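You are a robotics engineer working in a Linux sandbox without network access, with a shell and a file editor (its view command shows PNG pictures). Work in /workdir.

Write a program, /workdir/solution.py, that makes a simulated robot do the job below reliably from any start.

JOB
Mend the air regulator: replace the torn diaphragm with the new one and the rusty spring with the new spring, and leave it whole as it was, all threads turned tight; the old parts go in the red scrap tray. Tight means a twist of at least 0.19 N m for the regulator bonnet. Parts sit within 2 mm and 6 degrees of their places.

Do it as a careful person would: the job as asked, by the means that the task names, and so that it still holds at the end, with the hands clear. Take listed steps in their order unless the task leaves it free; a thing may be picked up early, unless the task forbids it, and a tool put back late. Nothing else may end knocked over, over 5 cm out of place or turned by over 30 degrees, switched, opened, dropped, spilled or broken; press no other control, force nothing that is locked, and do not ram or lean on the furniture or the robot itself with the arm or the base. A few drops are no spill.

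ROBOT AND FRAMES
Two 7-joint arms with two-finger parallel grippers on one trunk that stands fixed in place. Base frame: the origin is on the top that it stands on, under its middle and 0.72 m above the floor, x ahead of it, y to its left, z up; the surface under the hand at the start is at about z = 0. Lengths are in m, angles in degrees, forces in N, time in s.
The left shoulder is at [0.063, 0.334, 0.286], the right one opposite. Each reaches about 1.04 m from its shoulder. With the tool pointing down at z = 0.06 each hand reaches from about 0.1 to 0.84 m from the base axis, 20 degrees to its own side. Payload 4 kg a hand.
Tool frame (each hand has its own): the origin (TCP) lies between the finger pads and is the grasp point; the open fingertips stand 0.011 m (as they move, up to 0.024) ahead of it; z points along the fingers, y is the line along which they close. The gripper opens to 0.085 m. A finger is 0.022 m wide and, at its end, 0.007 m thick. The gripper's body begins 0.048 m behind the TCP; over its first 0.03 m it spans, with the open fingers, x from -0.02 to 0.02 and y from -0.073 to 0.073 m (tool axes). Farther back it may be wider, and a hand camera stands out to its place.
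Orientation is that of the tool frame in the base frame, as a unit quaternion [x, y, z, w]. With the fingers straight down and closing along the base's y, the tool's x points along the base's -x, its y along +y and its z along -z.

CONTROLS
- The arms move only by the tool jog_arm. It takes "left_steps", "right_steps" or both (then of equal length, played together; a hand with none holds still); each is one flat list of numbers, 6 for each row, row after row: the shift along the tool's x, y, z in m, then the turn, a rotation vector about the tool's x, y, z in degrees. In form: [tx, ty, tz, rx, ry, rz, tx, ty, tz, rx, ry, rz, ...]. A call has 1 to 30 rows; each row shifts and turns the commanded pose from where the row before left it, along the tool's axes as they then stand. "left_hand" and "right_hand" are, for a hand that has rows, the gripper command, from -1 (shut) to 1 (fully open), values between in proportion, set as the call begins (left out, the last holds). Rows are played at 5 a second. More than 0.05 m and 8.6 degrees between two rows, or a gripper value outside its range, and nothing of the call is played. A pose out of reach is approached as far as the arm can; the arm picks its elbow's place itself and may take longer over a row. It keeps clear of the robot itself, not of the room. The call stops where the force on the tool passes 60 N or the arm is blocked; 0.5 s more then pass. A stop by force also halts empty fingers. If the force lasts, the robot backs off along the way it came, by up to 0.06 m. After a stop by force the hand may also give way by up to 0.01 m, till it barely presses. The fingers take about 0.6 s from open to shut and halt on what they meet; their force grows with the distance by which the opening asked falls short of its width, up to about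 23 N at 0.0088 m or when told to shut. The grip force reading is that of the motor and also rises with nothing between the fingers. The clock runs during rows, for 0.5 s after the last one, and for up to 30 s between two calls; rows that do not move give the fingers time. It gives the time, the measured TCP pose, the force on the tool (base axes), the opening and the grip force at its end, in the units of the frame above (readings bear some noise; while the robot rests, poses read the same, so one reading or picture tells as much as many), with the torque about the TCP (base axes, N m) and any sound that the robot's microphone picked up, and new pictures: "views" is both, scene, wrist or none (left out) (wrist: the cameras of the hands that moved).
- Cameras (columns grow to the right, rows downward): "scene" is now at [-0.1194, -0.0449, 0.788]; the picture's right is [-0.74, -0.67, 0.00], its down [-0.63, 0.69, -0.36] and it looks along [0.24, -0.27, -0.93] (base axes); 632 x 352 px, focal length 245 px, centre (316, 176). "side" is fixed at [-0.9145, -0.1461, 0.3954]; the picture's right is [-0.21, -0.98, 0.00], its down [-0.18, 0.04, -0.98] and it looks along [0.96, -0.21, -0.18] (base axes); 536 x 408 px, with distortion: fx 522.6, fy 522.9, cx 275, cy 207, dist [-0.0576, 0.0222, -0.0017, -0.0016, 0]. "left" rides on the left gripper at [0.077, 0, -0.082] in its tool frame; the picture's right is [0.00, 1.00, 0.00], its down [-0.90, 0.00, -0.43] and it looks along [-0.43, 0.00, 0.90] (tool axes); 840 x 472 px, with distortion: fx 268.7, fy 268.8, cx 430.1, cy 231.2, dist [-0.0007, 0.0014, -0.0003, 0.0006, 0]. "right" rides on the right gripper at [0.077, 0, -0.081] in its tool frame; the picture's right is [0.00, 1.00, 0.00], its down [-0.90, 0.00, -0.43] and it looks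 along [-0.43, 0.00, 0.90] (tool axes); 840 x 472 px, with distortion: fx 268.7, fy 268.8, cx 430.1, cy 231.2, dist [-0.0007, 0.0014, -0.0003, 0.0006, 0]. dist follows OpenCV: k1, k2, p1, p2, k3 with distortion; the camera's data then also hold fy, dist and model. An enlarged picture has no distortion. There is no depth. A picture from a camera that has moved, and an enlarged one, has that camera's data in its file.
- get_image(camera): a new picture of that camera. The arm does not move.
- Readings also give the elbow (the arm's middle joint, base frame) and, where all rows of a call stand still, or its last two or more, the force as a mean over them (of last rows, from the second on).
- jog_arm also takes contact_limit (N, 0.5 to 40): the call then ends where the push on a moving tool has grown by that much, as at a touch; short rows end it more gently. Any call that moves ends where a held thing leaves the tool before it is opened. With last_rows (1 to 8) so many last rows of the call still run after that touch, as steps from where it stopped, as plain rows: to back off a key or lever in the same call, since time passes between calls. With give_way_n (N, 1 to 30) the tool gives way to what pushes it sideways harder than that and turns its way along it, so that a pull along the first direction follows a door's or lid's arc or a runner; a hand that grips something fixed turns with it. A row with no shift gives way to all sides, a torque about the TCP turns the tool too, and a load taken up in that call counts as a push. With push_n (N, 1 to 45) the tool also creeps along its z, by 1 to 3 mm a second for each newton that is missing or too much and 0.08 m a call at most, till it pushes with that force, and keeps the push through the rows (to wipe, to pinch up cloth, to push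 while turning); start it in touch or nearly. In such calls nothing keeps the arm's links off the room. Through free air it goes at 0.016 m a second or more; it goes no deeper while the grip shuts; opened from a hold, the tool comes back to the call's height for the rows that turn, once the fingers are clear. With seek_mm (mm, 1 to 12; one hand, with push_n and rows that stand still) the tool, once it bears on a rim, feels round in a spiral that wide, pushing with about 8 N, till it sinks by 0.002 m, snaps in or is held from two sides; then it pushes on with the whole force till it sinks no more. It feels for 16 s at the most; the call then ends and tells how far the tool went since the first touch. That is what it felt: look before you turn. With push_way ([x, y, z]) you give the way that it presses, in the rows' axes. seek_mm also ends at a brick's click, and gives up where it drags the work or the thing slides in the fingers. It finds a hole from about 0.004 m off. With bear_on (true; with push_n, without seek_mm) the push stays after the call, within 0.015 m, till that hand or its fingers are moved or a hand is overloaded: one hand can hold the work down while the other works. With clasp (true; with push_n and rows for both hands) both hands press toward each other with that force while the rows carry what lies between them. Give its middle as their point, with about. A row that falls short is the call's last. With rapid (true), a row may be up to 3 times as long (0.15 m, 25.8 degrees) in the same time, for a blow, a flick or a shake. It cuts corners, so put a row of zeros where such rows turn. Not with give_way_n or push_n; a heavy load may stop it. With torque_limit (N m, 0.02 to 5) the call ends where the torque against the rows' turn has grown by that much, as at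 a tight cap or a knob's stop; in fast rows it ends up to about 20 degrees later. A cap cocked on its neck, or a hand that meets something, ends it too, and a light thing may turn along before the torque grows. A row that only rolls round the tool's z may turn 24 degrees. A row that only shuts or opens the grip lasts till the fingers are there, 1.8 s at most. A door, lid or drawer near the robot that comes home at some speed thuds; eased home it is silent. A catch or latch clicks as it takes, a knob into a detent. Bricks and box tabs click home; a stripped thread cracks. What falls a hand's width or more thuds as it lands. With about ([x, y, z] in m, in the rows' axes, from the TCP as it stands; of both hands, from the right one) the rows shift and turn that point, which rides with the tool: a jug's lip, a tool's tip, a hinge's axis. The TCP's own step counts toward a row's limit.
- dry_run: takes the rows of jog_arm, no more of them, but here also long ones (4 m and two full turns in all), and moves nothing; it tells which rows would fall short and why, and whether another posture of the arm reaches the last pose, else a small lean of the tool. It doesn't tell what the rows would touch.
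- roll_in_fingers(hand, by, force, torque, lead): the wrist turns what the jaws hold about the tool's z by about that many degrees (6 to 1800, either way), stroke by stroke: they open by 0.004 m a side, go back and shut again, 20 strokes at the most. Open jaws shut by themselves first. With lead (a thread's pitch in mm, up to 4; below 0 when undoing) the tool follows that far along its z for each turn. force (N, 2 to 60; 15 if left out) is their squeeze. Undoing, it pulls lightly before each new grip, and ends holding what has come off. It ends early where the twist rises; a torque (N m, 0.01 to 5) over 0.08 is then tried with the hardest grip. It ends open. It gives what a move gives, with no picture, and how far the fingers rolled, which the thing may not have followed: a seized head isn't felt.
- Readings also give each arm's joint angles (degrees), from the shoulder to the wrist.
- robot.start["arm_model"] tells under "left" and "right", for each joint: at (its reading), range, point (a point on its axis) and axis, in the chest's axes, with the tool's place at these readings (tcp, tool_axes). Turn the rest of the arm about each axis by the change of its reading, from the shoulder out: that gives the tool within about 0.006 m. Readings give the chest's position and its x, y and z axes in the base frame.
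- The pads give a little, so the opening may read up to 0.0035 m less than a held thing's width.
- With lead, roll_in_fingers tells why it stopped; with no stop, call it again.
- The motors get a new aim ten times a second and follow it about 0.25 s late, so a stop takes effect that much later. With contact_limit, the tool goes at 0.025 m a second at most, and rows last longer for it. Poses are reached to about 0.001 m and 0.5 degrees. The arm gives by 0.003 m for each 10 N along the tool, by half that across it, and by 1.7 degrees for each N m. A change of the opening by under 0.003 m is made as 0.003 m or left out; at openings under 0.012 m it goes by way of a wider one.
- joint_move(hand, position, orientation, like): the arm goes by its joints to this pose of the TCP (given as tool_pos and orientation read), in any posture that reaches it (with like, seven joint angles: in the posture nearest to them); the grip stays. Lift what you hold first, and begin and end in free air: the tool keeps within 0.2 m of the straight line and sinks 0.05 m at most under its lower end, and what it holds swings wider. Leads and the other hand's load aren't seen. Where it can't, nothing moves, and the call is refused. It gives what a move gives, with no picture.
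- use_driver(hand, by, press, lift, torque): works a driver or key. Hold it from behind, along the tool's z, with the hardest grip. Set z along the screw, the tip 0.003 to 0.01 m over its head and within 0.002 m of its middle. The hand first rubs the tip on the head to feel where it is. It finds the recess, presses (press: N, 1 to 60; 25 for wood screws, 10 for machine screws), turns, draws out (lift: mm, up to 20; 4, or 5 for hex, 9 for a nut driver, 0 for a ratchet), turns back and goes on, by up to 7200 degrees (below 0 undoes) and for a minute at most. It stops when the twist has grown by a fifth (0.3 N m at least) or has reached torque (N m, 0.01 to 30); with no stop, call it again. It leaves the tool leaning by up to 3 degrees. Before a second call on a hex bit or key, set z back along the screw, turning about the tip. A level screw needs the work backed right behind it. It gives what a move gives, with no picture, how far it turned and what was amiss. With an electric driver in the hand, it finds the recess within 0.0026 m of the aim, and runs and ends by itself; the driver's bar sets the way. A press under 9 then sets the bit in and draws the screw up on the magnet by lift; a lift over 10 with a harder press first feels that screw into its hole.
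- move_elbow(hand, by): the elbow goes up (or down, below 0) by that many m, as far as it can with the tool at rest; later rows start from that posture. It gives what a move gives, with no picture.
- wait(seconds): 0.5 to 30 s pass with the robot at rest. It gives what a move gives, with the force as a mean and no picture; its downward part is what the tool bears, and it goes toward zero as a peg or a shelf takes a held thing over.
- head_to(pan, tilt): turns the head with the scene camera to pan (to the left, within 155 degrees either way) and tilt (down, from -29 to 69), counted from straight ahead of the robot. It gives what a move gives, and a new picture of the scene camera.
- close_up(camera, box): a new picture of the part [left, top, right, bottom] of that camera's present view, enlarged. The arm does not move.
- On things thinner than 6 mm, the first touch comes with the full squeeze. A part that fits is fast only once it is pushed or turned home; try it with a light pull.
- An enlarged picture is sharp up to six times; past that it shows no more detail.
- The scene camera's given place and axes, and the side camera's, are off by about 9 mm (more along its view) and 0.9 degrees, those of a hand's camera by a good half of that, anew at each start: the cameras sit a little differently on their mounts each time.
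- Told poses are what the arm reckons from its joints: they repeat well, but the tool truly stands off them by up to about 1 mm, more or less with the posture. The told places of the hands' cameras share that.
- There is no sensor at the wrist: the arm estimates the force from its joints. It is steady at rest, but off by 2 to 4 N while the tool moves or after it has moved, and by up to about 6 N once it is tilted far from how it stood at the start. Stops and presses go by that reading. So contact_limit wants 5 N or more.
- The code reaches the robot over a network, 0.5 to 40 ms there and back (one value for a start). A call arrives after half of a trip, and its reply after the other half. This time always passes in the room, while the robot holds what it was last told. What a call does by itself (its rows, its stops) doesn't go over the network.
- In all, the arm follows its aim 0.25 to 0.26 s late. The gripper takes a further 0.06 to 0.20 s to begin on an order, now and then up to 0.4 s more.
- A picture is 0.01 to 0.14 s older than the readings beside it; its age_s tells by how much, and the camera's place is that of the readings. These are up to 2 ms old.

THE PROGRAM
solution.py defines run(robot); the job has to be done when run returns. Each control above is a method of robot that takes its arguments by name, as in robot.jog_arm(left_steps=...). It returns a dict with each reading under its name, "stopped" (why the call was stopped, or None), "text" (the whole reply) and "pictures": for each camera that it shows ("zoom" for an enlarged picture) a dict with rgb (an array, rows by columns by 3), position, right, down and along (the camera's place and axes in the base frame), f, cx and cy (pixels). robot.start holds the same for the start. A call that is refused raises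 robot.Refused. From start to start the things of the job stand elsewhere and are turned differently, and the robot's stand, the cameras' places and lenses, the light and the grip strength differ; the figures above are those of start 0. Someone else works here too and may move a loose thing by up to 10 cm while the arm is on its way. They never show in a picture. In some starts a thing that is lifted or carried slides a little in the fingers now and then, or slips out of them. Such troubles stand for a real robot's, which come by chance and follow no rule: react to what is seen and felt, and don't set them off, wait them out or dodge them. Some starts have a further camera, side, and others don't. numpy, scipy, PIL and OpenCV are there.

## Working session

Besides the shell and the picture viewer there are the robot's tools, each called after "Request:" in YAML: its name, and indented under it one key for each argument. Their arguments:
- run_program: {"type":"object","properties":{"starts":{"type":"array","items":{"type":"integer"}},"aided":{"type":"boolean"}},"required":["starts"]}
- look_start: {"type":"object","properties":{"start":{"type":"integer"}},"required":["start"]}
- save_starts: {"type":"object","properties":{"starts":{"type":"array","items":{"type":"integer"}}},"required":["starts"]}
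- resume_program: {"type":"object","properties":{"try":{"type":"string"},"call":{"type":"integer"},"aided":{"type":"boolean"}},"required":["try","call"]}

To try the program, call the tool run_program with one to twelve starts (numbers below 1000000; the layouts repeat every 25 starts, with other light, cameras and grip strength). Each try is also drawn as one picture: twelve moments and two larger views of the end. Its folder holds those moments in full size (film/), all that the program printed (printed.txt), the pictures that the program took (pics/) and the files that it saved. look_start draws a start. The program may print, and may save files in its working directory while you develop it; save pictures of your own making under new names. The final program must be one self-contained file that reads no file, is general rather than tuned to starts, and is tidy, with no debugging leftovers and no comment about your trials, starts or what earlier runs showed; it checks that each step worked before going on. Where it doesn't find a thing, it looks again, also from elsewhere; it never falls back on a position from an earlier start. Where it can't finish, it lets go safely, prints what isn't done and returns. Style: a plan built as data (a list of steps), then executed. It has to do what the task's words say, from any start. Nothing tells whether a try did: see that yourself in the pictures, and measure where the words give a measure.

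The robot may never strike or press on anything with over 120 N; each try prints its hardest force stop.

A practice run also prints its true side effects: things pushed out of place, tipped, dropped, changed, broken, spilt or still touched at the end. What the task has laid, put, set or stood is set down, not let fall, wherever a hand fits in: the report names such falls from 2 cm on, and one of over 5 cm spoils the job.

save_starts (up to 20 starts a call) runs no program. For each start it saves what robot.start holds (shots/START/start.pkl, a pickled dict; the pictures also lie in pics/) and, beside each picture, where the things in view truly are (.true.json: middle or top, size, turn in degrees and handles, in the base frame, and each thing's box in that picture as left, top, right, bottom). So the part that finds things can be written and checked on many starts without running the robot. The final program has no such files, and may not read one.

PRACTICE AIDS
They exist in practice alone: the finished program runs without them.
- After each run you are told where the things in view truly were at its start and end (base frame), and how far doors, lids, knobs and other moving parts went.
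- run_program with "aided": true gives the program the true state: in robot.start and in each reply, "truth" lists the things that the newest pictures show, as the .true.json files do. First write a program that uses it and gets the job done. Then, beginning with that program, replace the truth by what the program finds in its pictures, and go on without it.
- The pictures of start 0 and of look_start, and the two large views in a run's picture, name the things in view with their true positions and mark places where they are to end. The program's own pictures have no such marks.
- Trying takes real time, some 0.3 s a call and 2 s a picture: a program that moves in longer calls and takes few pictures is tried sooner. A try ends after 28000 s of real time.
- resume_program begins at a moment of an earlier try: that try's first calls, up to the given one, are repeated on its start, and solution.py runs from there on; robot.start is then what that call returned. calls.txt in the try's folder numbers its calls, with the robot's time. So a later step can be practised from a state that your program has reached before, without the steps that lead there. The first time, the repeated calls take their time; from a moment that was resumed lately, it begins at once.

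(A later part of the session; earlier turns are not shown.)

```bash
cd /workdir && sed -n 1,420p src/60_job.py
```

```text
# --------------------------------------------------------------------------- the job

SURE = 0.22
GUARD = 10
HOME_GAP = 0.0025


class Mechanic:
    """The steps of the job. Each checks its result, raises Trouble if that is wrong, and can then be begun again."""

    def __init__(self, robot):
        self.robot = robot
        self.arms = [Arm(robot, "left"), Arm(robot, "right")]
        self.room = Room(self.arms)
        self.places = self.room.places
        self.astray = set()
        self.bare = None
        self.threaded = THREAD_TURN

    # ---- looking

    def calibrate_cameras(self):
        for arm in self.arms:
            if arm.calibrate() < 0.4:
                raise Trouble(f"the {arm.hand} camera does not show its fingers clearly")

    def map_bench(self):
        for pan in (0, -40, 40):
            data = self.robot.head_to(pan=pan, tilt=69)["pictures"]["scene"]
            picture = Picture(data, told_pose(data))
            unseen = picture.covered_by(self.room.robot_balls(), 0.003)
            self.bare = picture.ground[bare_bench(picture, unseen)]
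            unseen |= ~picture.area_of(self.bare)
            for fixture, find in ((TRAY, find_tray), (REGULATOR, find_board), (LEAFLET, find_leaflet)):
                pose = find(picture, unseen)
                if pose:
                    self.places[fixture] = pose
                    unseen |= self.area_of(picture, fixture, 0.01) | (fixture is REGULATOR and self.fittings_in(picture, 0.02))
            if REGULATOR in self.places:
                return self.room.bound(self.bare)
        raise Trouble("the regulator is not to be seen")

    def area_of(self, picture, thing, slack):
        if isinstance(thing, Part):
            return picture.area_of(self.places[thing].outer(thing.shape.bounds(slack)))
        rim = thing.outline(slack)
        return picture.area_of(self.places[thing].outer(np.vstack([rim, at_height(rim, 0)])))

    def fittings_in(self, picture, slack):
        return np.any([picture.area_of(self.places[REGULATOR].outer(vec(0, y) + np.vstack([rectangle(*size[:2], z, slack) for z in (0.012, size[2])])))
                       for y, size in REGULATOR_BOXES], axis=0)

    def unknown_in(self, picture, part):
        """The pixels on the bench, the board and the tray's floor that show something besides the things already placed."""
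        covered = picture.covered_by(self.room.robot_balls(), 0.01) | self.fittings_in(picture, 0.001)
        for thing in self.places.keys() - FLOORS.keys() - {part}:
            covered |= self.area_of(picture, thing, thing.margin)
        mask = ((picture.foreign > 0.5) | (picture.blueness > 0.32)) & (depth_inside(self.room.bench, picture.ground) > -0.02)
        for fixture in FLOORS.keys() & self.places.keys():
            mask &= ~self.area_of(picture, fixture, fixture.margin)
            if part in self.astray:
                mask |= picture.odd_in(picture.area_of(self.places[fixture].outer(rectangle(*FLOORS[fixture], -0.004))) & ~covered)
        return mask & ~covered

    def search(self, thing, points, weights, recognise):
        """Looks from ever new places at the points where a thing may be, until it is recognised."""
        for _ in range(6):
            arm, posture, quality = self.room.lookout(points, weights, {thing})
            self.room.travel(arm, posture)
            if recognise(arm, arm.glance()):
                return
            weights = weights * (1 - 0.9 * quality)
        raise Trouble(f"the {thing.name} is not to be seen")

    def bench_spots(self, near, reach):
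        spots = near + grid(*[np.arange(-reach, reach, 0.02)] * 2, [0])
        return spots[(norm(spots - near) < reach) & (depth_inside(self.room.bench, spots) > 0)]

    def locate_regulator(self):
        """Measures the board and the bonnet, and corrects what the head camera saw by the difference."""
        rough = self.places[REGULATOR]

        def recognise(arm, picture):
            board = find_board(picture, picture.covered_by(self.room.robot_balls(), 0) | (norm(picture.ground - rough.pos) > 0.16))
            bonnet = board and self.measure(arm, BONNET, Guess(board.raised(BONNET.shape.seat), spread_of([0.003, 0.006, 0.0005])))
            if not bonnet:
                return False
            shift = board.pos - rough.pos
            self.places.update({thing: Pose(pose.pos + shift, pose.rot) for thing, pose in self.places.items()})
            self.places[REGULATOR] = board.spun(180 * (board.inner(bonnet.pos)[1] > 0))
            self.bare = self.bare + shift
            self.room.bound(self.bare)
            for part in (NECK, TORN_DIAPHRAGM, RUSTY_SPRING, BUTTON, BONNET):
                self.places[part] = Pose(at_height(bonnet.pos, part.shape.seat))
            return True

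        points = rough.outer(np.vstack([REGULATOR.outline(0.02), rectangle(0.06, 0.06, 0.1)]))
        self.search(REGULATOR, points, np.ones(len(points)), recognise)

    def locate_tray(self):
        def recognise(arm, picture):
            unseen = picture.covered_by(self.room.robot_balls(), 0)
            tray = find_tray(picture, unseen)
            if tray:
                self.places[TRAY] = tray
            return tray and sample((~unseen).astype(np.float32), picture.project(tray.outer(TRAY.outline(0)))).mean() > 0.8

        if TRAY in self.places:
            points = self.places[TRAY].outer(TRAY.outline(0.02))
        else:
            points = self.bench_spots(self.places[REGULATOR].pos, 0.5)
        self.search(TRAY, points, np.ones(len(points)), recognise)

    def ground(self, point):
        """The point set down on the bench, the board or the tray's floor."""
        return at_height(point, sum(size[2] for fixture, size in FLOORS.items() if fixture in self.places
                                    and box_distance(at_height(self.places[fixture].inner(point), 0), *size) < 0))

    def guesses_at(self, view, pixel, part, rests, doubt):
        """The ways in which a part may lie behind a pixel."""
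        for rest in rests:
            lying = part.shape.lying(rest)
            height = lying.outer(UP * part.shape.middle)[2]
            level = self.ground(view.lift(pixel, height))[2]
            spot = Pose(at_height(view.lift(pixel, level + height), level))
            for bearing in range(0, 360, 30) if rest % 180 else [0]:
                yield Guess(spot.spun(bearing).then(lying), spread_of([0.004, 0.004, 0.0003], spin=10 * bool(rest % 180)), doubt)

    def locate(self, part):
        """Finds a loose part near its last place. Astray, it may have fallen over, and a faint likeness counts only later."""
        last = self.places.get(part)
        rests, doubts = (part.shape.rests, [0.1, 0.08, 0.06]) if part in self.astray else ([0], [])
        near = at_height((last or self.places[REGULATOR]).pos, 0)

        def recognise(arm, picture):
            pixels = blobs(picture, self.unknown_in(picture, part))
            gaps, doubt = norm(picture.lift(pixels) - near), doubts.pop(0) if doubts else 0.04
            groups = [list(self.guesses_at(picture, pixels[i], part, rests, doubt)) for i in np.argsort(gaps)[:6] if gaps[i] < 0.45]
            if last and NECK in self.stack(last):
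                groups.insert(0, [Guess(self.seat(part).raised(0.002), spread_of([0.002, 0.002, 0.003], (5, 5)), 0.05)])
            for guesses in groups:
                pose = self.measure(arm, part, *guesses)
                if pose:
                    self.places[part] = pose
                    self.astray.discard(part)
                    return True
            return False

        points = self.bench_spots(near, 0.35) + 0.025 * UP
        points = points[self.room.distance(points, {part}) > 0.005]
        self.search(part, points, np.exp(-(norm(points - near) / (0.1 if last else 0.2)) ** 2), recognise)

    def measure(self, arm, part, *guesses):
        """The pose of a part near one of the guesses, as the hand's camera sees it, or None."""
        picture = arm.close_up(np.vstack([pose.outer(part.shape.bounds(0.003 + 2 * spread[:2].max())) for pose, spread, _ in guesses]))
        eye, others = picture.camera.pos, self.places | ({arm.held: arm.load()} if arm.held else {})
        others = {other: pose for other, pose in others.items() if isinstance(other, Part) and other not in self.astray | {part}
                  and norm(pose.pos - guesses[0].pose.pos) < 0.1}

        def hidden(points):
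            return np.any([arm.hides(eye, points)] + [behind_solid(pose.inner(eye), pose.inner(points), other.shape.encloses)
                                                      for other, pose in others.items()], axis=0)

        pose, support = max((measure(picture, part.shape, guess, hidden) for guess in guesses), key=lambda fit: fit[1])
        return pose if support > SURE else None

    def confirm(self, arm, part, pose):
        """Measures a part where it should rest; if it is not there, it has gone astray."""
        spread = spread_of([0.002, 0.002, 0.0005], spin=4 * bool(part.shape.rest_of(pose) % 180))
        found = self.measure(arm, part, Guess(pose, spread))
        self.places[part] = found or pose
        if not found:
            self.astray.add(part)
        return found

    def review(self, arm, part):
        """Raises Trouble if a fallen part is seen from close by to lie otherwise than it seemed from afar."""
        view, seemed = arm.view(arm.pose), self.places[part]
        others = self.guesses_at(view, view.project(seemed.outer(UP * part.shape.middle)), part, part.shape.rests, 0.05)
        pose = self.measure(arm, part, Guess(seemed, spread_of([0.002, 0.002, 0.0005], spin=4)), *others)
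        if pose and pose.rot[:, 2] @ seemed.rot[:, 2] < 0.7:
            self.places[part] = pose
            raise Trouble(f"the {part.name} lies otherwise than it seemed")

    def measure_load(self, arm):
        """Learns how the part now sits in the fingers, through which it may have slid; tells whether it was seen."""
        slide = (arm.held.shape.height - arm.held.shape.tip) / 3
        guess = arm.load().raised(-slide)
        pose = self.measure(arm, arm.held, Guess(guess, spread_of([0, 0.0004, slide], (0.5, 2))),
                            Guess(guess, spread_of([0.003, 0.0005, slide], (0.5, 8)), 0.05))
        if pose:
            arm.grasp = arm.grasp._replace(pose=pose.inverse().then(arm.pose))
        return bool(pose)

    # ---- places

    def holder(self, part):
        return next((arm for arm in self.arms if arm.held is part), None)

    def whereabouts(self, part):
        """The pose of a part; one that has gone astray is looked for first."""
        if part in self.astray:
            self.locate(part)
        return self.holder(part).load() if self.holder(part) else self.places[part]

    def stack(self, place):
        """The parts that stand on top of each other at a place."""
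        return {thing for thing, pose in self.places.items() if isinstance(thing, Part) and norm((pose.pos - place.pos)[:2]) < 0.008}

    def seat(self, part):
        unthreaded = np.clip(THREAD_TURN - self.threaded, 0, THREAD_TURN) * (part is BONNET)
        return Pose(at_height(self.places[NECK].pos, part.shape.seat + unthreaded / 360 * THREAD_PITCH))

    def level_site(self, part, points, costs):
        """A site at points of a level. A part that has fallen over may go down there at a tilt, the less the better."""
        fallen = part.shape.rest_of(self.whereabouts(part))
        tilts = [rest for rest in part.shape.rests if rest <= fallen] + [part.shape.teeter] * bool(fallen)
        best = np.argsort(costs)[:480 if fallen else 240:5 * len(tilts)] if len(points) > 50 else np.argsort(costs)
        if not len(best):
            raise Trouble(f"there is no room for the {part.name}")
        sites = [Site(part, [Pose(point).then(part.shape.lying(tilt)) for point in points[best]], {part},
                      costs[best, None] - costs.min() + tilt / 40) for tilt in tilts]
        return Site(part, [spot for site in sites for spot in site.spots], {part},
                    np.vstack([site.costs + self.awkwardness(site) for site in sites]), slack=0.012 * bool(fallen))

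    def awkwardness(self, site):
        """For each spot and yaw, how hard it would be to take the part up from there so as to right it."""
        rest = site.part.shape.rest_of(site.spots[0])
        marks = np.ones(len(site.spots) * len(site.yaws))
        if rest:
            grasp = next(site.part.shape.side_grasps(rest))
            marks = np.max([self.room.stations(arm, grasp, site._replace(costs=0))[0] for arm in self.arms], axis=0)
        return np.maximum(1.2 - 3 * marks, 0).reshape(len(site.spots), -1)

    def free_site(self, part):
        """On the bare bench near the regulator, well away from everything."""
        middle, robot = at_height(self.places[NECK].pos, 0), self.room.robot_balls()
        points = self.bench_spots(middle, 0.4)
        room = np.min([self.room.distance(points + 0.01 * UP, {part}), (cdist(points, robot[:, :3]) - robot[:, 3]).min(1),
                       depth_inside(self.room.bench, points)], axis=0) - part.shape.radius
        free = (cdist(points, self.bare[::5]).min(1) < 0.015) & (room > 0.015)
        return self.level_site(part, points[free], (norm(points - middle) + np.maximum(0.07 - room, 0) / 0.06)[free])

    def tray_site(self, part):
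        points = self.places[TRAY].outer(grid((-0.02, 0, 0.02), (-0.04, -0.02, 0, 0.02, 0.04), [TRAY_FLOOR]))
        room = self.room.distance(points + 0.005 * UP, {part}) - part.shape.radius
        return self.level_site(part, points[room > 0.008], np.maximum(0.025 - room[room > 0.008], 0) / 0.03)

    # ---- handling

    def choose(self, part, onward=None, sweeps=(0,)):
        """The station at which to take a part, such that the same grasp serves for the site where it goes next."""
        place = part.shape.settled(self.whereabouts(part))
        rest, best, best_mark = part.shape.rest_of(place), None, 0
        site = Site(part, [place], self.stack(place) | {part}, sweeps=sweeps)
        if rest % 180:
            nudges = grid((0, -15, 15), (0, -10, 10, -20, 20))
            site = site._replace(spots=[part.shape.nudged(place, *nudge) for nudge in nudges], costs=abs(nudges) @ [[0.05], [0.025]], yaws=(0,))
        options = [self.room.station(arm, grasp, site) for arm in self.arms
                   for grasp in (part.shape.side_grasps(rest) if rest else part.shape.top_grasps())]
        for station in sorted(options, key=lambda station: -station.mark * station.grasp.liking):
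            if station.mark * station.grasp.liking > best_mark:
                mark = min(station.mark, self.room.station(station.arm, station.grasp, onward).mark if onward else 1)
                if mark * station.grasp.liking > best_mark:
                    best, best_mark = station, mark * station.grasp.liking
        if not best:
            self.astray.add(part)
            raise Trouble(f"no hand can get at the {part.name}")
        return best

    def approach(self, station):
        self.room.travel(station.arm, station.posture, station.spot.then(station.grasp.pose).raised(station.site.part.shape.hover))
        station.arm.settle()

    def take(self, station):
        """Comes down on a part and shuts the fingers on it."""
        arm, grasp, part = station.arm, station.grasp, station.site.part
        arm.open_to(grasp.width + APPROACH_GAP)
        self.approach(station)
        if part.shape.rest_of(station.spot):
            self.review(arm, part)
        turned = part.shape.settled(self.places[part]).inverse().then(station.spot)
        if not self.confirm(arm, part, self.places[part]):
            raise Trouble(f"the {part.name} is not where it was")
        place = part.shape.settled(self.places[part]).then(turned)
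        goal = place.then(grasp.pose)
        arm.glide(goal.raised(part.shape.hover * 0.8))
        if arm.glide(goal, step=0.005, contact_limit=GUARD):
            raise Trouble(f"the fingers met something over the {part.name}")
        arm.open_to(0)
        if not arm.spans(grasp):
            self.astray.add(part)
            raise Trouble(f"the fingers missed the {part.name}")
        centred = place.pos - arm.pose.inner(place.outer(UP * part.shape.waist))[1] * arm.pose.rot[:, 1]
        arm.grasp = Grasp(Pose(centred, place.rot).inverse().then(arm.pose), arm.width)

    def lift(self, arm, part):
        """Raises a gripped part; tells whether it came free."""
        start, arm.held = arm.aim, part
        if arm.glide(start.raised(0.012), step=0.002, contact_limit=7):
            arm.held = None
            arm.glide(start)
            return False
        del self.places[part]
        arm.glide(start.raised(part.shape.hover), step=0.005)
        arm.settle()
        self.measure_load(arm)
        self.rise(arm)
        return True

    def rise(self, arm):
        """Goes straight up until the fingers and their load are clear of everything."""
        for _ in range(6):
            if self.room.spare(arm, arm.q[None], arm.in_tool())[0, -2 * FINGER_BALLS:].min() < 0.005:
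                arm.glide(arm.aim.raised(0.015))

    def bring(self, site):
        """Carries a part over its site; it is taken first if need be."""
        part = site.part
        if not self.holder(part):
            station = self.choose(part, site)
            self.take(station)
            if not self.lift(station.arm, part):
                raise Trouble(f"the {part.name} sticks")
        arm = self.holder(part)
        for _ in range(3):
            station = self.room.station(arm, arm.grasp, site)
            if station.mark <= 0:
                break
            self.approach(station)
            self.measure_load(arm)
            change = station.grasp.pose.inverse().then(arm.grasp.pose)
            if norm(change.pos) < 0.006 and tilt_of(change) < 6:
                return station
        raise Trouble(f"the hand cannot bring the {part.name} to its place")

    def lower(self, arm, spot, entry):
        """Feels the held part down towards a spot, slowly over the last stretch."""
        goal = spot.then(arm.grasp.pose)
        arm.glide(goal.raised(arm.held.shape.hover * 0.9))
        if not arm.glide(goal.raised(entry + 0.006), step=0.005, contact_limit=GUARD):
            goal = Pose(goal.pos + at_height(goal.pos - arm.pose.pos, 0) / 2, goal.rot)
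            arm.glide(goal.raised(entry + 0.003))
            arm.glide(goal.raised(-0.004), step=0.001, contact_limit=5)

    def height_over(self, arm, spot):
        return (arm.load().pos - spot.pos)[2]

    def release(self, arm, part):
        self.places[part] = arm.load()
        arm.open_to(arm.width + APPROACH_GAP)
        arm.glide(arm.aim.raised(part.shape.hover))
        arm.settle()

    def set_down(self, station):
        """Lets a part go on a level. If it touches early, it has slid in the fingers or something is in the way."""
        arm, spot, (part, *_, slack) = station.arm, station.spot, station.site
        self.lower(arm, spot, slack)
        if self.height_over(arm, spot) > slack + 0.004 and self.measure_load(arm) and self.height_over(arm, spot) > slack + 0.004:
            self.bare = self.bare[norm(self.bare - spot.pos) > 0.06]
            raise Trouble(f"something is in the way under the {part.name}")
        self.release(arm, part)
        if part.shape.rest_of(spot) == round(tilt_of(spot), 1):
            self.confirm(arm, part, spot)
        else:
            self.astray.add(part)

    def put_on_bench(self, part):
        self.set_down(self.bring(self.free_site(part)))

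    def in_regulator(self, part):
        return not self.holder(part) and NECK in self.stack(self.whereabouts(part))

    def lay_aside(self, part):
        if self.holder(part) or self.in_regulator(part):
            self.put_on_bench(part)
        self.whereabouts(part)

    def in_tray(self, part):
        middle = self.places[TRAY].inner(self.places[part].outer(UP * part.shape.middle))
        return box_distance(middle, *TRAY_SIZE) < 0

    def scrap(self, part):
        self.whereabouts(part)
        if self.holder(part) or not self.in_tray(part):
            station = self.bring(self.tray_site(part))
            picture = station.arm.glance()
            ring = picture.project(self.ground(station.spot.pos) + circle(part.shape.radius + 0.004, 0, 24))
            if (sample(picture.redness, ring) > 0.6).mean() < 0.4:
                self.locate_tray()
                station = self.bring(self.tray_site(part))
            self.set_down(station)

    def seat_seen(self, arm, part):
        """The seat of a part, going by where the hand's camera sees the regulator's neck."""
        neck = self.measure(arm, NECK, Guess(self.seat(NECK), spread_of([0.0015, 0.0015, 0.0007]))) or self.seat(NECK)
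        self.places[NECK] = Pose(at_height(neck.pos, NECK.shape.seat))
        return self.seat(part).raised(neck.pos[2] - NECK.shape.seat)

    def set_on(self, part, base):
        """Brings a part down on its base in the regulator, feeling for its place if it catches on a rim."""
        site = Site(part, [self.seat(part)], self.stack(self.places[NECK]) | {part})
        for _ in range(3):
            station = self.bring(site)
            arm, under = station.arm, self.seat_seen(station.arm, base)
            under = base is not NECK and self.measure(arm, base, Guess(under, spread_of([0.0006, 0.0006, 0.0002]))) or under
            spot = Pose(under.pos + self.seat(part).pos - self.seat(base).pos, station.spot.rot)
            self.lower(arm, spot, part.shape.entry)
            print(f"  left {self.height_over(arm, spot):.4f}")
            if HOME_GAP < self.height_over(arm, spot) < part.shape.entry + 0.003:
                arm.feel_home()
                print(f"  left {self.height_over(arm, spot):.4f} after seek")
            if self.height_over(arm, spot) < HOME_GAP:
                return arm
            arm.glide(arm.aim.raised(part.shape.hover - self.height_over(arm, spot)))
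            self.measure_load(arm)
            self.rise(arm)
        raise Trouble(f"the {part.name} does not go home")

    def check_seat(self, arm, part):
```

```bash
cd /workdir && sed -n 420,600p src/60_job.py; cat dev/fake.py; cat dev/dropper1.py; cat dev/logger.py; cat dev/story.sh
```

```text
    def check_seat(self, arm, part):
        """Raises Trouble unless the part is seen to sit in its place in the regulator."""
        pose = self.measure(arm, part, Guess(self.places[part], spread_of([0.001, 0.001, 0.0012], (1.5, 1.5))))
        if not pose:
            self.astray.add(part)
            raise Trouble(f"the {part.name} is not seen in its place")
        off = pose.pos - (self.seat(part) if part is BONNET else self.seat_seen(arm, part)).pos
        print("  off", (off * 1000).round(1))
        if abs(off).max() > 0.0025 or tilt_of(pose) > 5:
            self.places[part] = pose
            raise Trouble(f"the {part.name} sits askew")
        self.places[part] = Pose(pose.pos)

    def fit(self, part, base):
        for _ in range(6):
            if part.shape.rest_of(self.whereabouts(part)) == 0:
                arm = self.set_on(part, base)
                self.release(arm, part)
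                return self.check_seat(arm, part)
            self.put_on_bench(part)
        raise Trouble(f"the {part.name} cannot be stood up")

    # ---- the thread

    def angle(self, station):
        return wrap(heading(station.arm.aim) - heading(station.spot.then(station.grasp.pose)))

    def turn_to(self, station, angle, lead=0.0, **limits):
        """Turns the hand about the bonnet to an angle within the station's sweep, rising by the lead for a full turn."""
        arm, degrees = station.arm, angle - self.angle(station)
        if abs(degrees) > 1:
            arm.twist(arm.aim.then(arm.grasp.pose.inverse()).pos, degrees, degrees / 360 * lead, **limits)

    def open_at(self, station, angle):
        station.arm.open_to(station.grasp.width + APPROACH_GAP)
        self.turn_to(station, angle)

    def grip_at(self, station, angle):
        self.open_at(station, angle)
        station.arm.open_to(0)
        if not station.arm.spans(station.grasp):
            raise Trouble("the fingers missed the bonnet")

    def stroke(self, station, sense, **limits):
        """Turns the bonnet along its thread from a new grip, outward for a sense of 1, inward for -1; tells how far."""
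        start, end = sorted((0, station.sweep))[::sense]
        self.grip_at(station, start)
        self.turn_to(station, end, THREAD_PITCH, **limits)
        turned = abs(self.angle(station) - start)
        self.threaded = min(self.threaded - sense * turned, THREAD_TURN)
        self.places[BONNET] = self.seat(BONNET)
        return turned

    def unscrew(self):
        if not self.in_regulator(BONNET):
            return
        station = self.choose(BONNET, sweeps=SWEEPS)
        self.take(station)
        for _ in range(2 * THREAD_TURN // int(abs(station.sweep))):
            if self.threaded < -STROKE:
                self.grip_at(station, 0)
                if self.lift(station.arm, BONNET):
                    return
            self.stroke(station, 1)
        raise Trouble("the bonnet does not come off")

    def tighten(self):
        """The torque reading is rough, so the thread's end has to stop several strokes running before it is believed."""
        if not self.in_regulator(BONNET):
            self.fit(BONNET, NECK)
        station = self.choose(BONNET, sweeps=SWEEPS)
        self.take(station)
        self.threaded, stops = max(self.threaded, 0), 0
        for _ in range(2 * THREAD_TURN // int(abs(station.sweep))):
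            turned = self.stroke(station, -1, torque_limit=0.3)
            stops = stops + 1 if turned < STROKE / 3 and self.threaded > THREAD_TURN - STROKE else 0
            if stops == 3:
                self.turn_to(station, self.angle(station) - 8, step=2)
                self.open_at(station, 0)
                station.arm.glide(station.arm.aim.raised(BONNET.shape.hover))
                station.arm.settle()
                return self.check_seat(station.arm, BONNET)
        self.get_clear()
        self.unscrew()
        raise Trouble("the bonnet does not come tight")

    # ---- getting clear

    def make_room(self):
        self.room.choose_homes()

    def withdraw(self):
        for arm in sorted(self.arms, key=lambda arm: (arm.q == arm.home).all()):
            self.room.park(arm)

    def take_stock(self, arm):
        """A part that the fingers still have, or have caught again, counts as held; any other has gone astray below."""
        part, arm.held = arm.held, None
        arm.settle()
        if arm.width > 0.002:
            arm.held, arm.grasp = part, arm.grasp._replace(width=arm.width)
            self.places.pop(part, None)
            self.measure_load(arm)
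        else:
            below = self.ground(arm.load().pos)
            self.places[part] = self.seat(part) if norm((below - self.places[NECK].pos)[:2]) < 0.03 else Pose(below)
            self.astray.add(part)

    def get_clear(self):
        """After a trouble: leaves both hands empty and clear of things."""
        for arm in self.arms:
            if arm.held:
                self.take_stock(arm)
            if arm.shut and not arm.held:
                arm.open_to(arm.grasp.width + APPROACH_GAP if arm.grasp else FULL_OPENING)
            if self.room.walls:
                self.rise(arm)
            if arm.held:
                self.put_on_bench(arm.held)


PLAN = [
    ("calibrate the hand cameras", Mechanic.calibrate_cameras),
    ("map the bench", Mechanic.map_bench),
    ("locate the regulator", Mechanic.locate_regulator),
    ("locate the scrap tray", Mechanic.locate_tray),
    ("locate the new diaphragm", Mechanic.locate, NEW_DIAPHRAGM),
    ("locate the new spring", Mechanic.locate, NEW_SPRING),
    ("choose where the idle arm waits", Mechanic.make_room),
    ("unscrew the bonnet", Mechanic.unscrew),
    ("lay the bonnet aside", Mechanic.lay_aside, BONNET),
    ("lay the spring button aside", Mechanic.lay_aside, BUTTON),
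    ("scrap the rusty spring", Mechanic.scrap, RUSTY_SPRING),
    ("scrap the torn diaphragm", Mechanic.scrap, TORN_DIAPHRAGM),
    ("fit the new diaphragm", Mechanic.fit, NEW_DIAPHRAGM, NECK),
    ("fit the new spring", Mechanic.fit, NEW_SPRING, NEW_DIAPHRAGM),
    ("put the spring button back", Mechanic.fit, BUTTON, NEW_SPRING),
    ("put the bonnet back", Mechanic.fit, BONNET, NECK),
    ("screw the bonnet tight", Mechanic.tighten),
    ("take the hands away", Mechanic.withdraw),
]
ATTEMPTS = 6


def attempt(mechanic, words, step, *arguments):
    """Tries a step several times; tells whether it worked."""
    for count in range(ATTEMPTS):
        try:
            if count:
                mechanic.get_clear()
            step(mechanic, *arguments)
            print(f"Done: {words}.")
            return True
        except (Trouble, mechanic.robot.Refused) as trouble:
            print(f"Trouble while trying to {words}: {trouble}.")
    return False


def run(robot):
    mechanic = Mechanic(robot)
    for index, step in enumerate(PLAN):
        if not attempt(mechanic, *step):
            attempt(mechanic, "let go safely", Mechanic.get_clear)
            attempt(mechanic, *PLAN[-1])
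            print("Not done: " + "; ".join(words for words, *_ in PLAN[index:]) + ".")
            return
# kinematic stand-in for checking the program's logic and routes without the simulator
exec(open('/workdir/dev/t_plan.py').read().split("if __name__")[0])
class Sim:
    Refused=KeyError
    def __init__(s,n):
        s.start=pickle.load(open(f'shots/{n}/start.pkl','rb')); s.r=dict(s.start,stopped=None); s.t=0; s.swings=0
    def jog_arm(s,**k):
        h='left' if 'left_steps' in k else 'right'; arm=[a for a in s.m.arms if a.hand==h][0]; rows=np.reshape(k[h+'_steps'],(-1,6))
        assert norm(rows[:,:3]).max()<=.05 and norm(rows[:,3:]).max()<=8.6 and len(rows)<=30
        p=arm.pose; q=arm.q[None]
        if 'torque_limit' in k and s.bump():
            p=p.changed(np.r_[rows[0,:3],np.radians(rows[0,3:])]); s.set(h,p,arm.chain.step(q,Pose(p.pos[None],p.rot[None]))[0][0]); return dict(s.r,stopped='torque')
        for w in rows:
            p=p.changed(np.r_[w[:3],np.radians(w[3:])])
            for _ in range(3): q,e=arm.chain.step(q,Pose(p.pos[None],p.rot[None]))
        s.t+=.5+.2*len(rows); s.set(h,p,q[0])
        if h+'_hand' in k: s.r[h+'_width']=(k[h+'_hand']+1)/2*.085 or s.w
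        return dict(s.r,stopped=None)
    def bump(s): s.k=getattr(s,'k',0)+1; return s.k>11
    def set(s,h,p,q): s.r.update({h+'_tool_pos':p.pos,h+'_orientation':Rotation.from_matrix(p.rot).as_quat(),h+'_joint angles':q})
    def joint_move(s,hand,position,orientation,like):
        s.t+=abs(np.array(like)-s.r[hand+'_joint angles']).max()/19+.7; s.swings+=1
        s.set(hand,Pose(np.array(position),Rotation.from_quat(orientation).as_matrix()),np.array(like)); return s.r
    def wait(s,seconds): return s.r
def play(n):
    sim=Sim(n); m=sim.m=Mechanic(sim); room=room_of(n); m.places.update(room.places); pic=room.pic
    m.bare=pic.ground[bare_bench(pic,pic.covered_by(room.robot_balls(),0.003))]; m.room.bound(m.bare)
    for p in (NECK,TORN_DIAPHRAGM,RUSTY_SPRING,BUTTON,BONNET): m.places[p]=room.axis.raised(p.shape.seat)
    def meas(arm,part,guess,*a,**k):
        if part is not NECK: sim.w=part.shape.width
        return arm.load() if arm.held is part else guess.pose
    m.measure=meas; m.scrap=None; Mechanic.scrap2=lambda m,p: m.set_down(m.bring(m.tray_site(p))); m.check_seat=lambda *a: None; ch=m.choose; marks=[]
    def choose(part,*a,**k):
        s=ch(part,*a,**k); marks.append(f"{s.arm.hand[0]}{np.degrees(np.arctan2(-s.grasp.pose.rot[2,0],-s.grasp.pose.rot[2,2])):.0f}:{s.mark:.2f}"); return s
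    m.choose=choose; t0=time.time()
    for words,step,*a in PLAN[6:]:
        try: (Mechanic.scrap2 if words.startswith('scrap') else step)(m,*a)
        except Trouble as e: print('   TROUBLE',words,e); break
    print(n,*marks,f"sim {sim.t:.0f}s swings {sim.swings} cpu {time.time()-t0:.0f}")
if __name__=='__main__':
    for n in map(int,sys.argv[1:]) if len(sys.argv)>1 else range(25): play(n)


# ======================= development only: lets one part fall on its way, to practise the recovery
DROP = dict(rng=None, armed=False)
_swing, _attempt = Arm.swing, attempt
def attempt(mechanic, words, step, *arguments):
    if DROP['rng'] is None:
        DROP['rng'] = np.random.default_rng(int(abs(mechanic.robot.start['pictures']['scene']['rgb'].sum())) + DROP_SEED)
        DROP['words'] = DROP['rng'].choice(DROP_STEPS)
    DROP['armed'] = words == DROP['words']
    return _attempt(mechanic, words, step, *arguments)
def _drop_swing(self, q, goal=None):
    rng = DROP['rng']
    if self.held and DROP['armed'] and (goal is not None or rng.random() < 0.5):
        DROP['armed'] = False; part = self.held
        _swing(self, self.q + (q - self.q) * rng.uniform(0.25, 1.0))
        j = lambda rows, **k: self.robot.jog_arm(**{f"{self.hand}_steps": np.ravel(rows).tolist()}, **{f"{self.hand}_{a}": b for a, b in k.items()})
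        row = np.array([0, 0, 0, rng.uniform(-4, 4), rng.choice([-1, 1]) * rng.uniform(2, 5), 0])
        j([row] * 4); print(f"  DROP {part.name} from {self.load().pos}")
        j([[0] * 6] * 3, hand=2 * (self.width + 0.02) / FULL_OPENING - 1)
        self.note(j([-row] * 4 + [[0] * 6], hand=-1))
    return _swing(self, q, goal)
Arm.swing = _drop_swing
DROP_SEED = 1
DROP_STEPS = ["lay the bonnet aside", "lay the spring button aside", "fit the new diaphragm", "fit the new spring"]


# ======================= development logging (never part of the final program)
import pickle, time, os
np.set_printoptions(precision=4, suppress=True, linewidth=220)
_run, _measure, _mm = run, measure, Mechanic.measure
LOG = dict(truth={}, t=0, n=0, calls=0)
def _tr(name):
    t = LOG['truth'].get(name)
    return t and f"{t.get('centre') or t.get('top')} z{t.get('foot_top_z')} yaw{t.get('yaw')} tilt{t.get('tilt')} @{t['t']:.0f}"
class Proxy:
    def __init__(s, r): s.r = r; s.start = r.start; s.Refused = r.Refused; s.see(r.start)
    def see(s, r):
        LOG['t'] = r.get('time_s', LOG['t'])
        for t in r.get('truth', []):
            old = LOG['truth'].get(t['name']); LOG['truth'][t['name']] = dict(t, t=LOG['t'])
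            if old and t['name'] in ('scrap',) and norm(np.array(old['top']) - t['top']) > .003: print('  MOVED tray', old['top'], t['top'], LOG['t'])
    def __getattr__(s, name):
        def call(**kw):
            try: r = getattr(s.r, name)(**kw)
            except s.Refused as e: print('  REFUSED', name, e, kw.get('like')); raise
            if name == 'joint_move' and abs(np.array(kw['like']) - r[kw['hand'] + '_joint angles']).max() > 10: print('  WILD', kw['like'])
            s.see(r); LOG['calls'] += 1
            if name in ('close_up', 'get_image'): LOG['raw'] = list(r['pictures'].values())[0]; return r
            if name == 'wait': return r
            h = kw.get('hand') or ('left' if 'left_steps' in kw else 'right')
            extra = [l for l in r['text'].split('\n') if not l.startswith(('left_', 'right_', 'chest', 'head', 'time_s', 'truth')) and 'joints allow' not in l and l.strip()]
            opts = {k: round(v, 3) for k, v in kw.items() if isinstance(v, (int, float))}
            st = np.reshape(kw.get(h + '_steps', [0] * 6), (-1, 6))
            R = Rotation.from_quat(r[h + '_orientation']).as_matrix()
            print(f"  #{LOG['calls']} {r['time_s']:.1f} {name[:5]} {h[0]} n{len(st)} {opts} p={np.array(r[h+'_tool_pos'])} yaw={np.degrees(np.arctan2(R[0,1],-R[1,1])):.1f} tilt={np.degrees(np.arctan2(-R[2,0],-R[2,2])):.1f} F={r[h+'_wrist_force']} T={r[h+'_wrist_torque']} w={r[h+'_width']} g={r[h+'_gripper_force']}"
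                  + (f" q={r[h+'_joint angles']}" if name == 'joint_move' else '') + (f" STOP {r['stopped'][:100]}" if r['stopped'] else ''), *[l[:200] for l in extra if not r['stopped'] or r['stopped'][:30] not in l])
            return r
        return call
def measure(picture, shape, guess, hidden):
    out = _measure(picture, shape, guess, hidden); LOG['m'].append((*out, guess)); return out
def _logged(self, arm, part, *guesses):
    t0 = time.process_time(); LOG['m'] = []; out = _mm(self, arm, part, *guesses); pose, sup, (guess, spread, _) = max(LOG['m'], key=lambda m: m[1])
    name = 'regulator bonnet' if part is NECK else part.name; t = LOG['truth'].get(name); err = ''
    if part is NECK and 'axis' in LOG: err = (pose.pos - LOG['axis']) * 1000
    elif t:
        c = np.array(t.get('centre') or t['top']); H = dict(diap=.018, spri=.034, butt=.016, bonn=.074)[name.split()[-1][:4]]
        if part is BONNET and 'axis' not in LOG: LOG['axis'] = at_height(c, .056)
        err = (pose.outer(UP * H / 2) - (at_height(c, np.mean(t['foot_top_z'])) if 'centre' not in t else c)) * 1000
    by = {}
    for p, s, g in LOG['m']: k = round(tilt_of(g.pose)) if len(guesses) > 2 else len(by); by[k] = round(float(max(by.get(k, 0), s)), 2)
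    print(f"  M{LOG['n']} {part.name}{' HELD' if arm.held is part else ''} sup={sup:.2f} {'ok' if out else 'NO'} {by if len(by) > 1 else ''} pos={pose.pos} tilt={tilt_of(pose):.1f} moved={((pose.pos-(arm.load() if arm.held is part else guess).pos)*1000).round(1)} err={np.round(err,1) if len(err) else ''} truth={_tr(name) if part is not NECK else ''} cpu={time.process_time()-t0:.1f}")
    raw = dict(LOG['raw']); raw['rgb'] = cv2.imencode('.png', raw['rgb'])[1]
    with open('measures.pkl', 'ab') as f:
        pickle.dump(dict(n=LOG['n'], t=LOG['t'], raw=raw, camera=tuple(arm.camera), places={k.name: tuple(v) for k, v in self.places.items() if v and k not in self.astray}, pose=tuple(arm.pose), width=arm.width, hand=arm.hand, held=arm.held and arm.held.name, grasp=arm.grasp and tuple(arm.grasp.pose),
                         part=part.name, guess=tuple(guess), spread=spread, guesses=[(tuple(g.pose), g.spread, g.doubt) for g in guesses], found=tuple(pose), support=sup, truth=dict(LOG['truth']), axis=LOG.get('axis')), f)
    LOG['n'] += 1
    return out
Mechanic.measure = _logged
_gl = Arm.glance
def _glance(self):
    pic = _gl(self); raw = dict(LOG['raw']); raw['rgb'] = cv2.imencode('.png', raw['rgb'])[1]; m = LOG['mech']
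    with open('glances.pkl', 'ab') as f:
        pickle.dump(dict(n=LOG['n'], raw=raw, camera=tuple(self.camera), pose=tuple(self.pose), places={k.name: tuple(v) for k, v in m.places.items()}, astray=[p.name for p in m.astray], balls=m.room.robot_balls(), bench=m.room.bench and m.room.bench.points[m.room.bench.vertices], truth=dict(LOG['truth'])), f)
    print(f"  GLANCE {self.hand} from {pic.camera.pos}")
    return pic
Arm.glance = _glance
_init = Mechanic.__init__
def _minit(self, robot): _init(self, robot); LOG['mech'] = self
Mechanic.__init__ = _minit
_ch = Mechanic.choose
def _choose(self, part, *a, **k):
    t0 = time.process_time(); s = _ch(self, part, *a, **k); R = s.spot.then(s.grasp.pose).rot
    print(f"  CHOOSE {part.name} {s.arm.hand} mark={s.mark:.2f} lean={np.degrees(np.arctan2(-R[2,0],-R[2,2])):.0f} rest={tilt_of(s.spot):.0f} cpu={time.process_time()-t0:.1f}"); return s
Mechanic.choose = _choose
_bo = Mechanic.get_clear
def _get_clear(self):
    self.robot.get_image(camera='scene'); [self.robot.get_image(camera=a.hand) for a in self.arms]
    for n in LOG['truth']:
        if LOG['truth'][n].get('tilt') is not None and 'leaflet' not in n: print('  AFTER', n, _tr(n))
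    _bo(self)
Mechanic.get_clear = _get_clear
def run(robot):
    try: _run(Proxy(robot))
    finally:
        for n in LOG['truth']: print('END', n, _tr(n))
        print(' ' * 2100)
#!/bin/bash
# story.sh RUN_start [width] [lines]: choices, troubles and weak or tilted measures
grep -E "Trouble|Not done|REFUSED|DROP|CHOOSE.*rest=[1-9]|STOP.*(blocked|passed)|Error|^  M[0-9]+ .*( ok .*tilt=([1-9][0-9]|[6-9])|HELD.* NO | NO  )" runs/$1/printed.txt | sed 's/jog_a //; s/cpu=.*//; s/truth=//; s/while trying to //; s/{.*} //; s/moved=\[[^]]*\] //; s/  */ /g; s/spring button/button/g; s/regulator bonnet/bonnet/g' | cut -c1-${2:-150} | head -${3:-40}
```

```bash
cd /workdir && cat src/20_parts.py
```

```text
# --------------------------------------------------------------------------- the things

TOP_LEANS = {0: 1.0, 10: 0.95, 20: 0.85, 30: 0.7, 40: 0.5, -10: 0.7, -20: 0.5, -30: 0.35}
SIDE_LEANS = {45: 1.0, 55: 0.8, 35: 0.9, 25: 0.8, 10: 0.8, 0: 0.8, -15: 0.7, -30: 0.6, -45: 0.5}


class Grasp(NamedTuple):
    """The tool's pose in a part's frame, the width between the fingers there, and how well this grasp is liked."""
    pose: Pose
    width: float
    liking: float = 1.0


@dataclass(frozen=True, eq=False)
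class Shape:
    """A turned part. Its frame has the origin in the middle of its foot and z along its axis."""
    profile: tuple          # corners (radius, height) from the foot up
    seat: float             # height of its foot in the regulator
    entry: float = 0.0      # this far above its seat it can first touch something
    hover: float = 0.05     # it is lifted this far before it is carried
    width: float = 0.0      # between the fingers when it is held from above
    tip: float = 0.0        # the fingers then reach down to this height on it
    pinch: float = 0.0      # and the middle of the pads crosses its axis at this height
    rests: tuple = (0,)     # the tilts at which it can lie
    teeter: float = 18.0    # let go at this tilt, it rights itself
    waist: float = 0.0      # where it is held when it lies
    girth: float = 0.0      # between the fingers there
    stubby: bool = False    # it is short and stiff enough to be held by its ends
    spins = (0.0,)
    spin_spread = 0.0

    @cached_property
    def radius(self):
        return max(r for r, _ in self.profile)

    @cached_property
    def height(self):
        return max(z for _, z in self.profile)

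    @cached_property
    def middle(self):
        """The height of the middle of its outline."""
        points = grid(np.linspace(0, self.radius, 30), [0], np.linspace(0, self.height, 30))
        return points[self.encloses(points), 2].mean()

    def lying(self, tilt):
        """Its pose on a level, tipped towards x, with its middle over the origin."""
        rot = about_y(tilt)
        return Pose(-vec(rot[0, 2] * self.middle, 0, min(0, *(rot[2] @ vec(r, 0, z) for r, z in self.profile))), rot)

    def rest_of(self, pose):
        return min(self.rests, key=lambda rest: abs(rest - tilt_of(pose)))

    def settled(self, pose):
        """The pose with the same waist and the nearest tilt of rest."""
        rest, axis = self.rest_of(pose), pose.rot[:, 2]
        rot = about_z(np.degrees(np.arctan2(axis[1], axis[0])) if rest % 180 else heading(pose)) @ about_y(rest)
        return Pose(pose.pos + (axis - rot[:, 2]) * self.waist, rot)

    def nudged(self, pose, yaw, roll):
        """A lying pose turned a little about the waist and rolled, as the closing fingers would leave it."""
        waist = pose.outer(UP * self.waist)
        return Pose(waist, about_z(yaw)).then(Pose(pose.pos - waist, pose.rot)).spun(roll)

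    def top_grasps(self):
        for lean, liking in TOP_LEANS.items():
            rot = tool_frame(0, lean)
            past_axis = (self.pinch - self.tip - 0.011 * abs(rot[2, 0])) / -rot[2, 2]
            yield Grasp(Pose(UP * self.pinch + rot[:, 2] * (past_axis - tip_reach(self.width)), rot), self.width, liking)

    def side_grasps(self, rest):
        """As it lies, with the pads just clear of the ground: round its waist or, if it is stubby, by its ends."""
        lying = self.lying(rest)
        ways = [(180, -1, self.waist, self.girth, 1.0), (0, 1, self.waist, self.girth, 0.8)]
        if self.stubby and rest % 180:
            ways += [(yaw, 1, self.height / 2, self.height, 0.1) for yaw in (90, 270)]
        for yaw, sense, along, width, share in ways:
            for lean, liking in SIDE_LEANS.items():
                rot = tool_frame(yaw, sense * lean)
                tip = lying.outer(UP * along) + rot[:, 2] * 0.008
                tip = at_height(tip, max(tip[2], 0.002 + 0.011 * abs(rot[2, 0])))
                yield Grasp(lying.inverse().then(Pose(tip - rot[:, 2] * tip_reach(width), rot)), width, liking * share)

    def encloses(self, p):
        radius, z = norm(p[..., :2]) + 0.0002, p[..., 2]
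        return sum(((low <= z) != (high <= z)) & (radius < first + (z - low) * (second - first) / (high - low))
                   for (first, low), (second, high) in zip(self.profile, self.profile[1:]) if low != high) % 2 == 1

    def bounds(self, slack):
        return circle(np.full(2, self.radius + slack), np.array([-slack, self.height + slack]), 12).reshape(-1, 3)

    def balls(self, pose):
        """Balls round its foot and at its top."""
        centres = np.vstack([circle(self.radius - 0.003, 0.006, 10), UP * (self.height - 0.006)])
        return np.column_stack([pose.outer(centres), np.full(len(centres), 0.008)])

    def edges(self, eye):
        """Points and directions of the rims and flanks that are seen from the eye."""
        radii, heights = np.transpose(self.profile)
        rims = circle(radii, heights, 48)
        points, tangents = [rims.reshape(-1, 3)], [unit(np.cross(UP, rims)).reshape(-1, 3)]
        for (radius, low), (above, high) in zip(self.profile, self.profile[1:]):
            if radius == above < norm(eye[:2]):
                flanks = np.arctan2(eye[1], eye[0]) + np.arccos(radius / norm(eye[:2])) * np.array([[-1], [1]])
                points.append(vec(radius * np.cos(flanks), radius * np.sin(flanks),
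                                  np.arange(min(low, high) + 0.001, max(low, high), 0.002)).reshape(-1, 3))
                tangents.append(UP + 0 * points[-1])
        points, tangents = np.vstack(points), np.vstack(tangents)
        seen = ~behind_solid(eye, points, self.encloses)
        return points[seen], tangents[seen]


class Coil(Shape):
    """A spring of seven turns of wire. The end turns are traced more densely, as the others look all alike."""
    spins = tuple(range(0, 360, 45))
    spin_spread = 0.25

    def edges(self, eye):
        wire, turns = 0.00153, np.interp(np.arange(331), (0, 60, 240, 330), (0, 1, 6, 7))
        angles, radius = 2 * np.pi * turns, self.radius - wire
        middle = vec(radius * np.cos(angles), radius * np.sin(angles),
                     np.interp(turns, (0, 1, 6, 7), (0.0017, 0.0042, self.height - 0.0042, self.height - 0.0017)))
        tangents = unit(np.gradient(middle, axis=0))
        aside = unit(np.cross(tangents, middle - eye)) * wire
        points, tangents = np.vstack([middle + aside, middle - aside]), np.vstack([tangents, tangents])
        seen = ~behind_balls(eye, points, np.column_stack([middle, np.full(len(middle), 0.93 * wire)]))
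        return points[seen], tangents[seen]


@dataclass(frozen=True, eq=False)
class Part:
    name: str
    shape: Shape
    margin = 0.002

    def distance(self, p):
        return outside(norm(p[..., :2]) - self.shape.radius, p[..., 2] - self.shape.height, -p[..., 2])


@dataclass(frozen=True, eq=False)
class Fixture:
    """A larger thing that stays where it is: its solid, the room to leave it, and the outline it is known by."""
    name: str
    distance: Callable
    margin: float
    outline: Callable


def tray_distance(p):
    length, width, _ = TRAY_SIZE
    return outside(box_distance(p, *TRAY_SIZE), np.minimum(length / 2 - abs(p[..., 0]), width / 2 - abs(p[..., 1])) - 0.005)


def regulator_distance(p):
    return np.min([box_distance(p - vec(0, y), *size) for y, size in ((0, BOARD_SIZE), *REGULATOR_BOXES)], axis=0)


def leaflet_distance(p):
    """It leans back on a prop. Its place is known only roughly, so it is taken as somewhat larger."""
    length, depth, height = LEAFLET_SIZE
    face = (p[..., 2] * (depth - 0.02) - (p[..., 1] + depth / 2) * height) / np.hypot(depth - 0.02, height)
    return outside(abs(p[..., 0]) - length / 2 - 0.01, np.maximum(face, outside(p[..., 1] - depth / 2 - 0.052, p[..., 2] - height - 0.004)))


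def leaflet_outline(grow):
    length, depth, height = LEAFLET_SIZE
    return apply(turn(vec(np.arctan2(height, depth), 0)), rectangle(length, np.hypot(depth, height), 0, grow)) + UP * height / 2


TRAY = Fixture("red scrap tray", tray_distance, 0.002, lambda grow: rectangle(*TRAY_SIZE, grow))
REGULATOR = Fixture("regulator", regulator_distance, 0.002, lambda grow: rectangle(*BOARD_SIZE, grow))
LEAFLET = Fixture("leaflet", leaflet_distance, 0.008, leaflet_outline)
FLOORS = {REGULATOR: BOARD_SIZE, TRAY: (*TRAY_SIZE[:2], TRAY_FLOOR)}


def millimetres(*corners):
    return tuple((radius / 1000, height / 1000) for radius, height in corners)


DIAPHRAGM = Shape(millimetres((21.8, 0), (22, 2), (17.5, 3), (13, 2), (13, 4), (7, 4), (7, 16.5), (5.5, 18)),
                  seat=0.063, entry=0.006, width=0.014, tip=0.0065, pinch=0.022, rests=(0, 136, 180), teeter=58, waist=0.0015, girth=0.044)
SPRING = Coil(millimetres((10.8, 0), (10.8, 34)),
              seat=0.067, entry=0.015, width=0.0212, tip=0.014, pinch=0.03, rests=(0, 90), waist=0.017, girth=0.0212, stubby=True)

TORN_DIAPHRAGM = Part("torn diaphragm", DIAPHRAGM)
NEW_DIAPHRAGM = Part("new diaphragm", DIAPHRAGM)
RUSTY_SPRING = Part("rusty spring", SPRING)
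NEW_SPRING = Part("new spring", SPRING)
NECK = Part("regulator's neck", Shape(
    millimetres((25.1, 0), (25.1, 11), (24.3, 12), (22.9, 12), (22.4, 11), (22.4, 7), (4, 7), (4, 4)), seat=0.056))
BUTTON = Part("spring button", Shape(
    millimetres((7.2, 0.5), (7.2, 6), (11.1, 6), (11.1, 14.5), (9, 16), (2.5, 16)),
    seat=0.095, entry=0.007, width=0.0221, tip=0.007, pinch=0.018, rests=(0, 57, 90, 180), waist=0.0105, girth=0.0221, stubby=True))
BONNET = Part("regulator bonnet", Shape(
    millimetres((28.7, 0), (28.7, 14), (17.3, 27.5), (17.3, 58), (16, 60), (7, 60), (7, 65), (4, 65), (4, 73), (3, 74)),
    seat=0.057, entry=0.008, hover=0.072, width=0.0343, tip=0.033, pinch=0.05, rests=(0, 104.5), teeter=28, waist=0.046, girth=0.0343))
```

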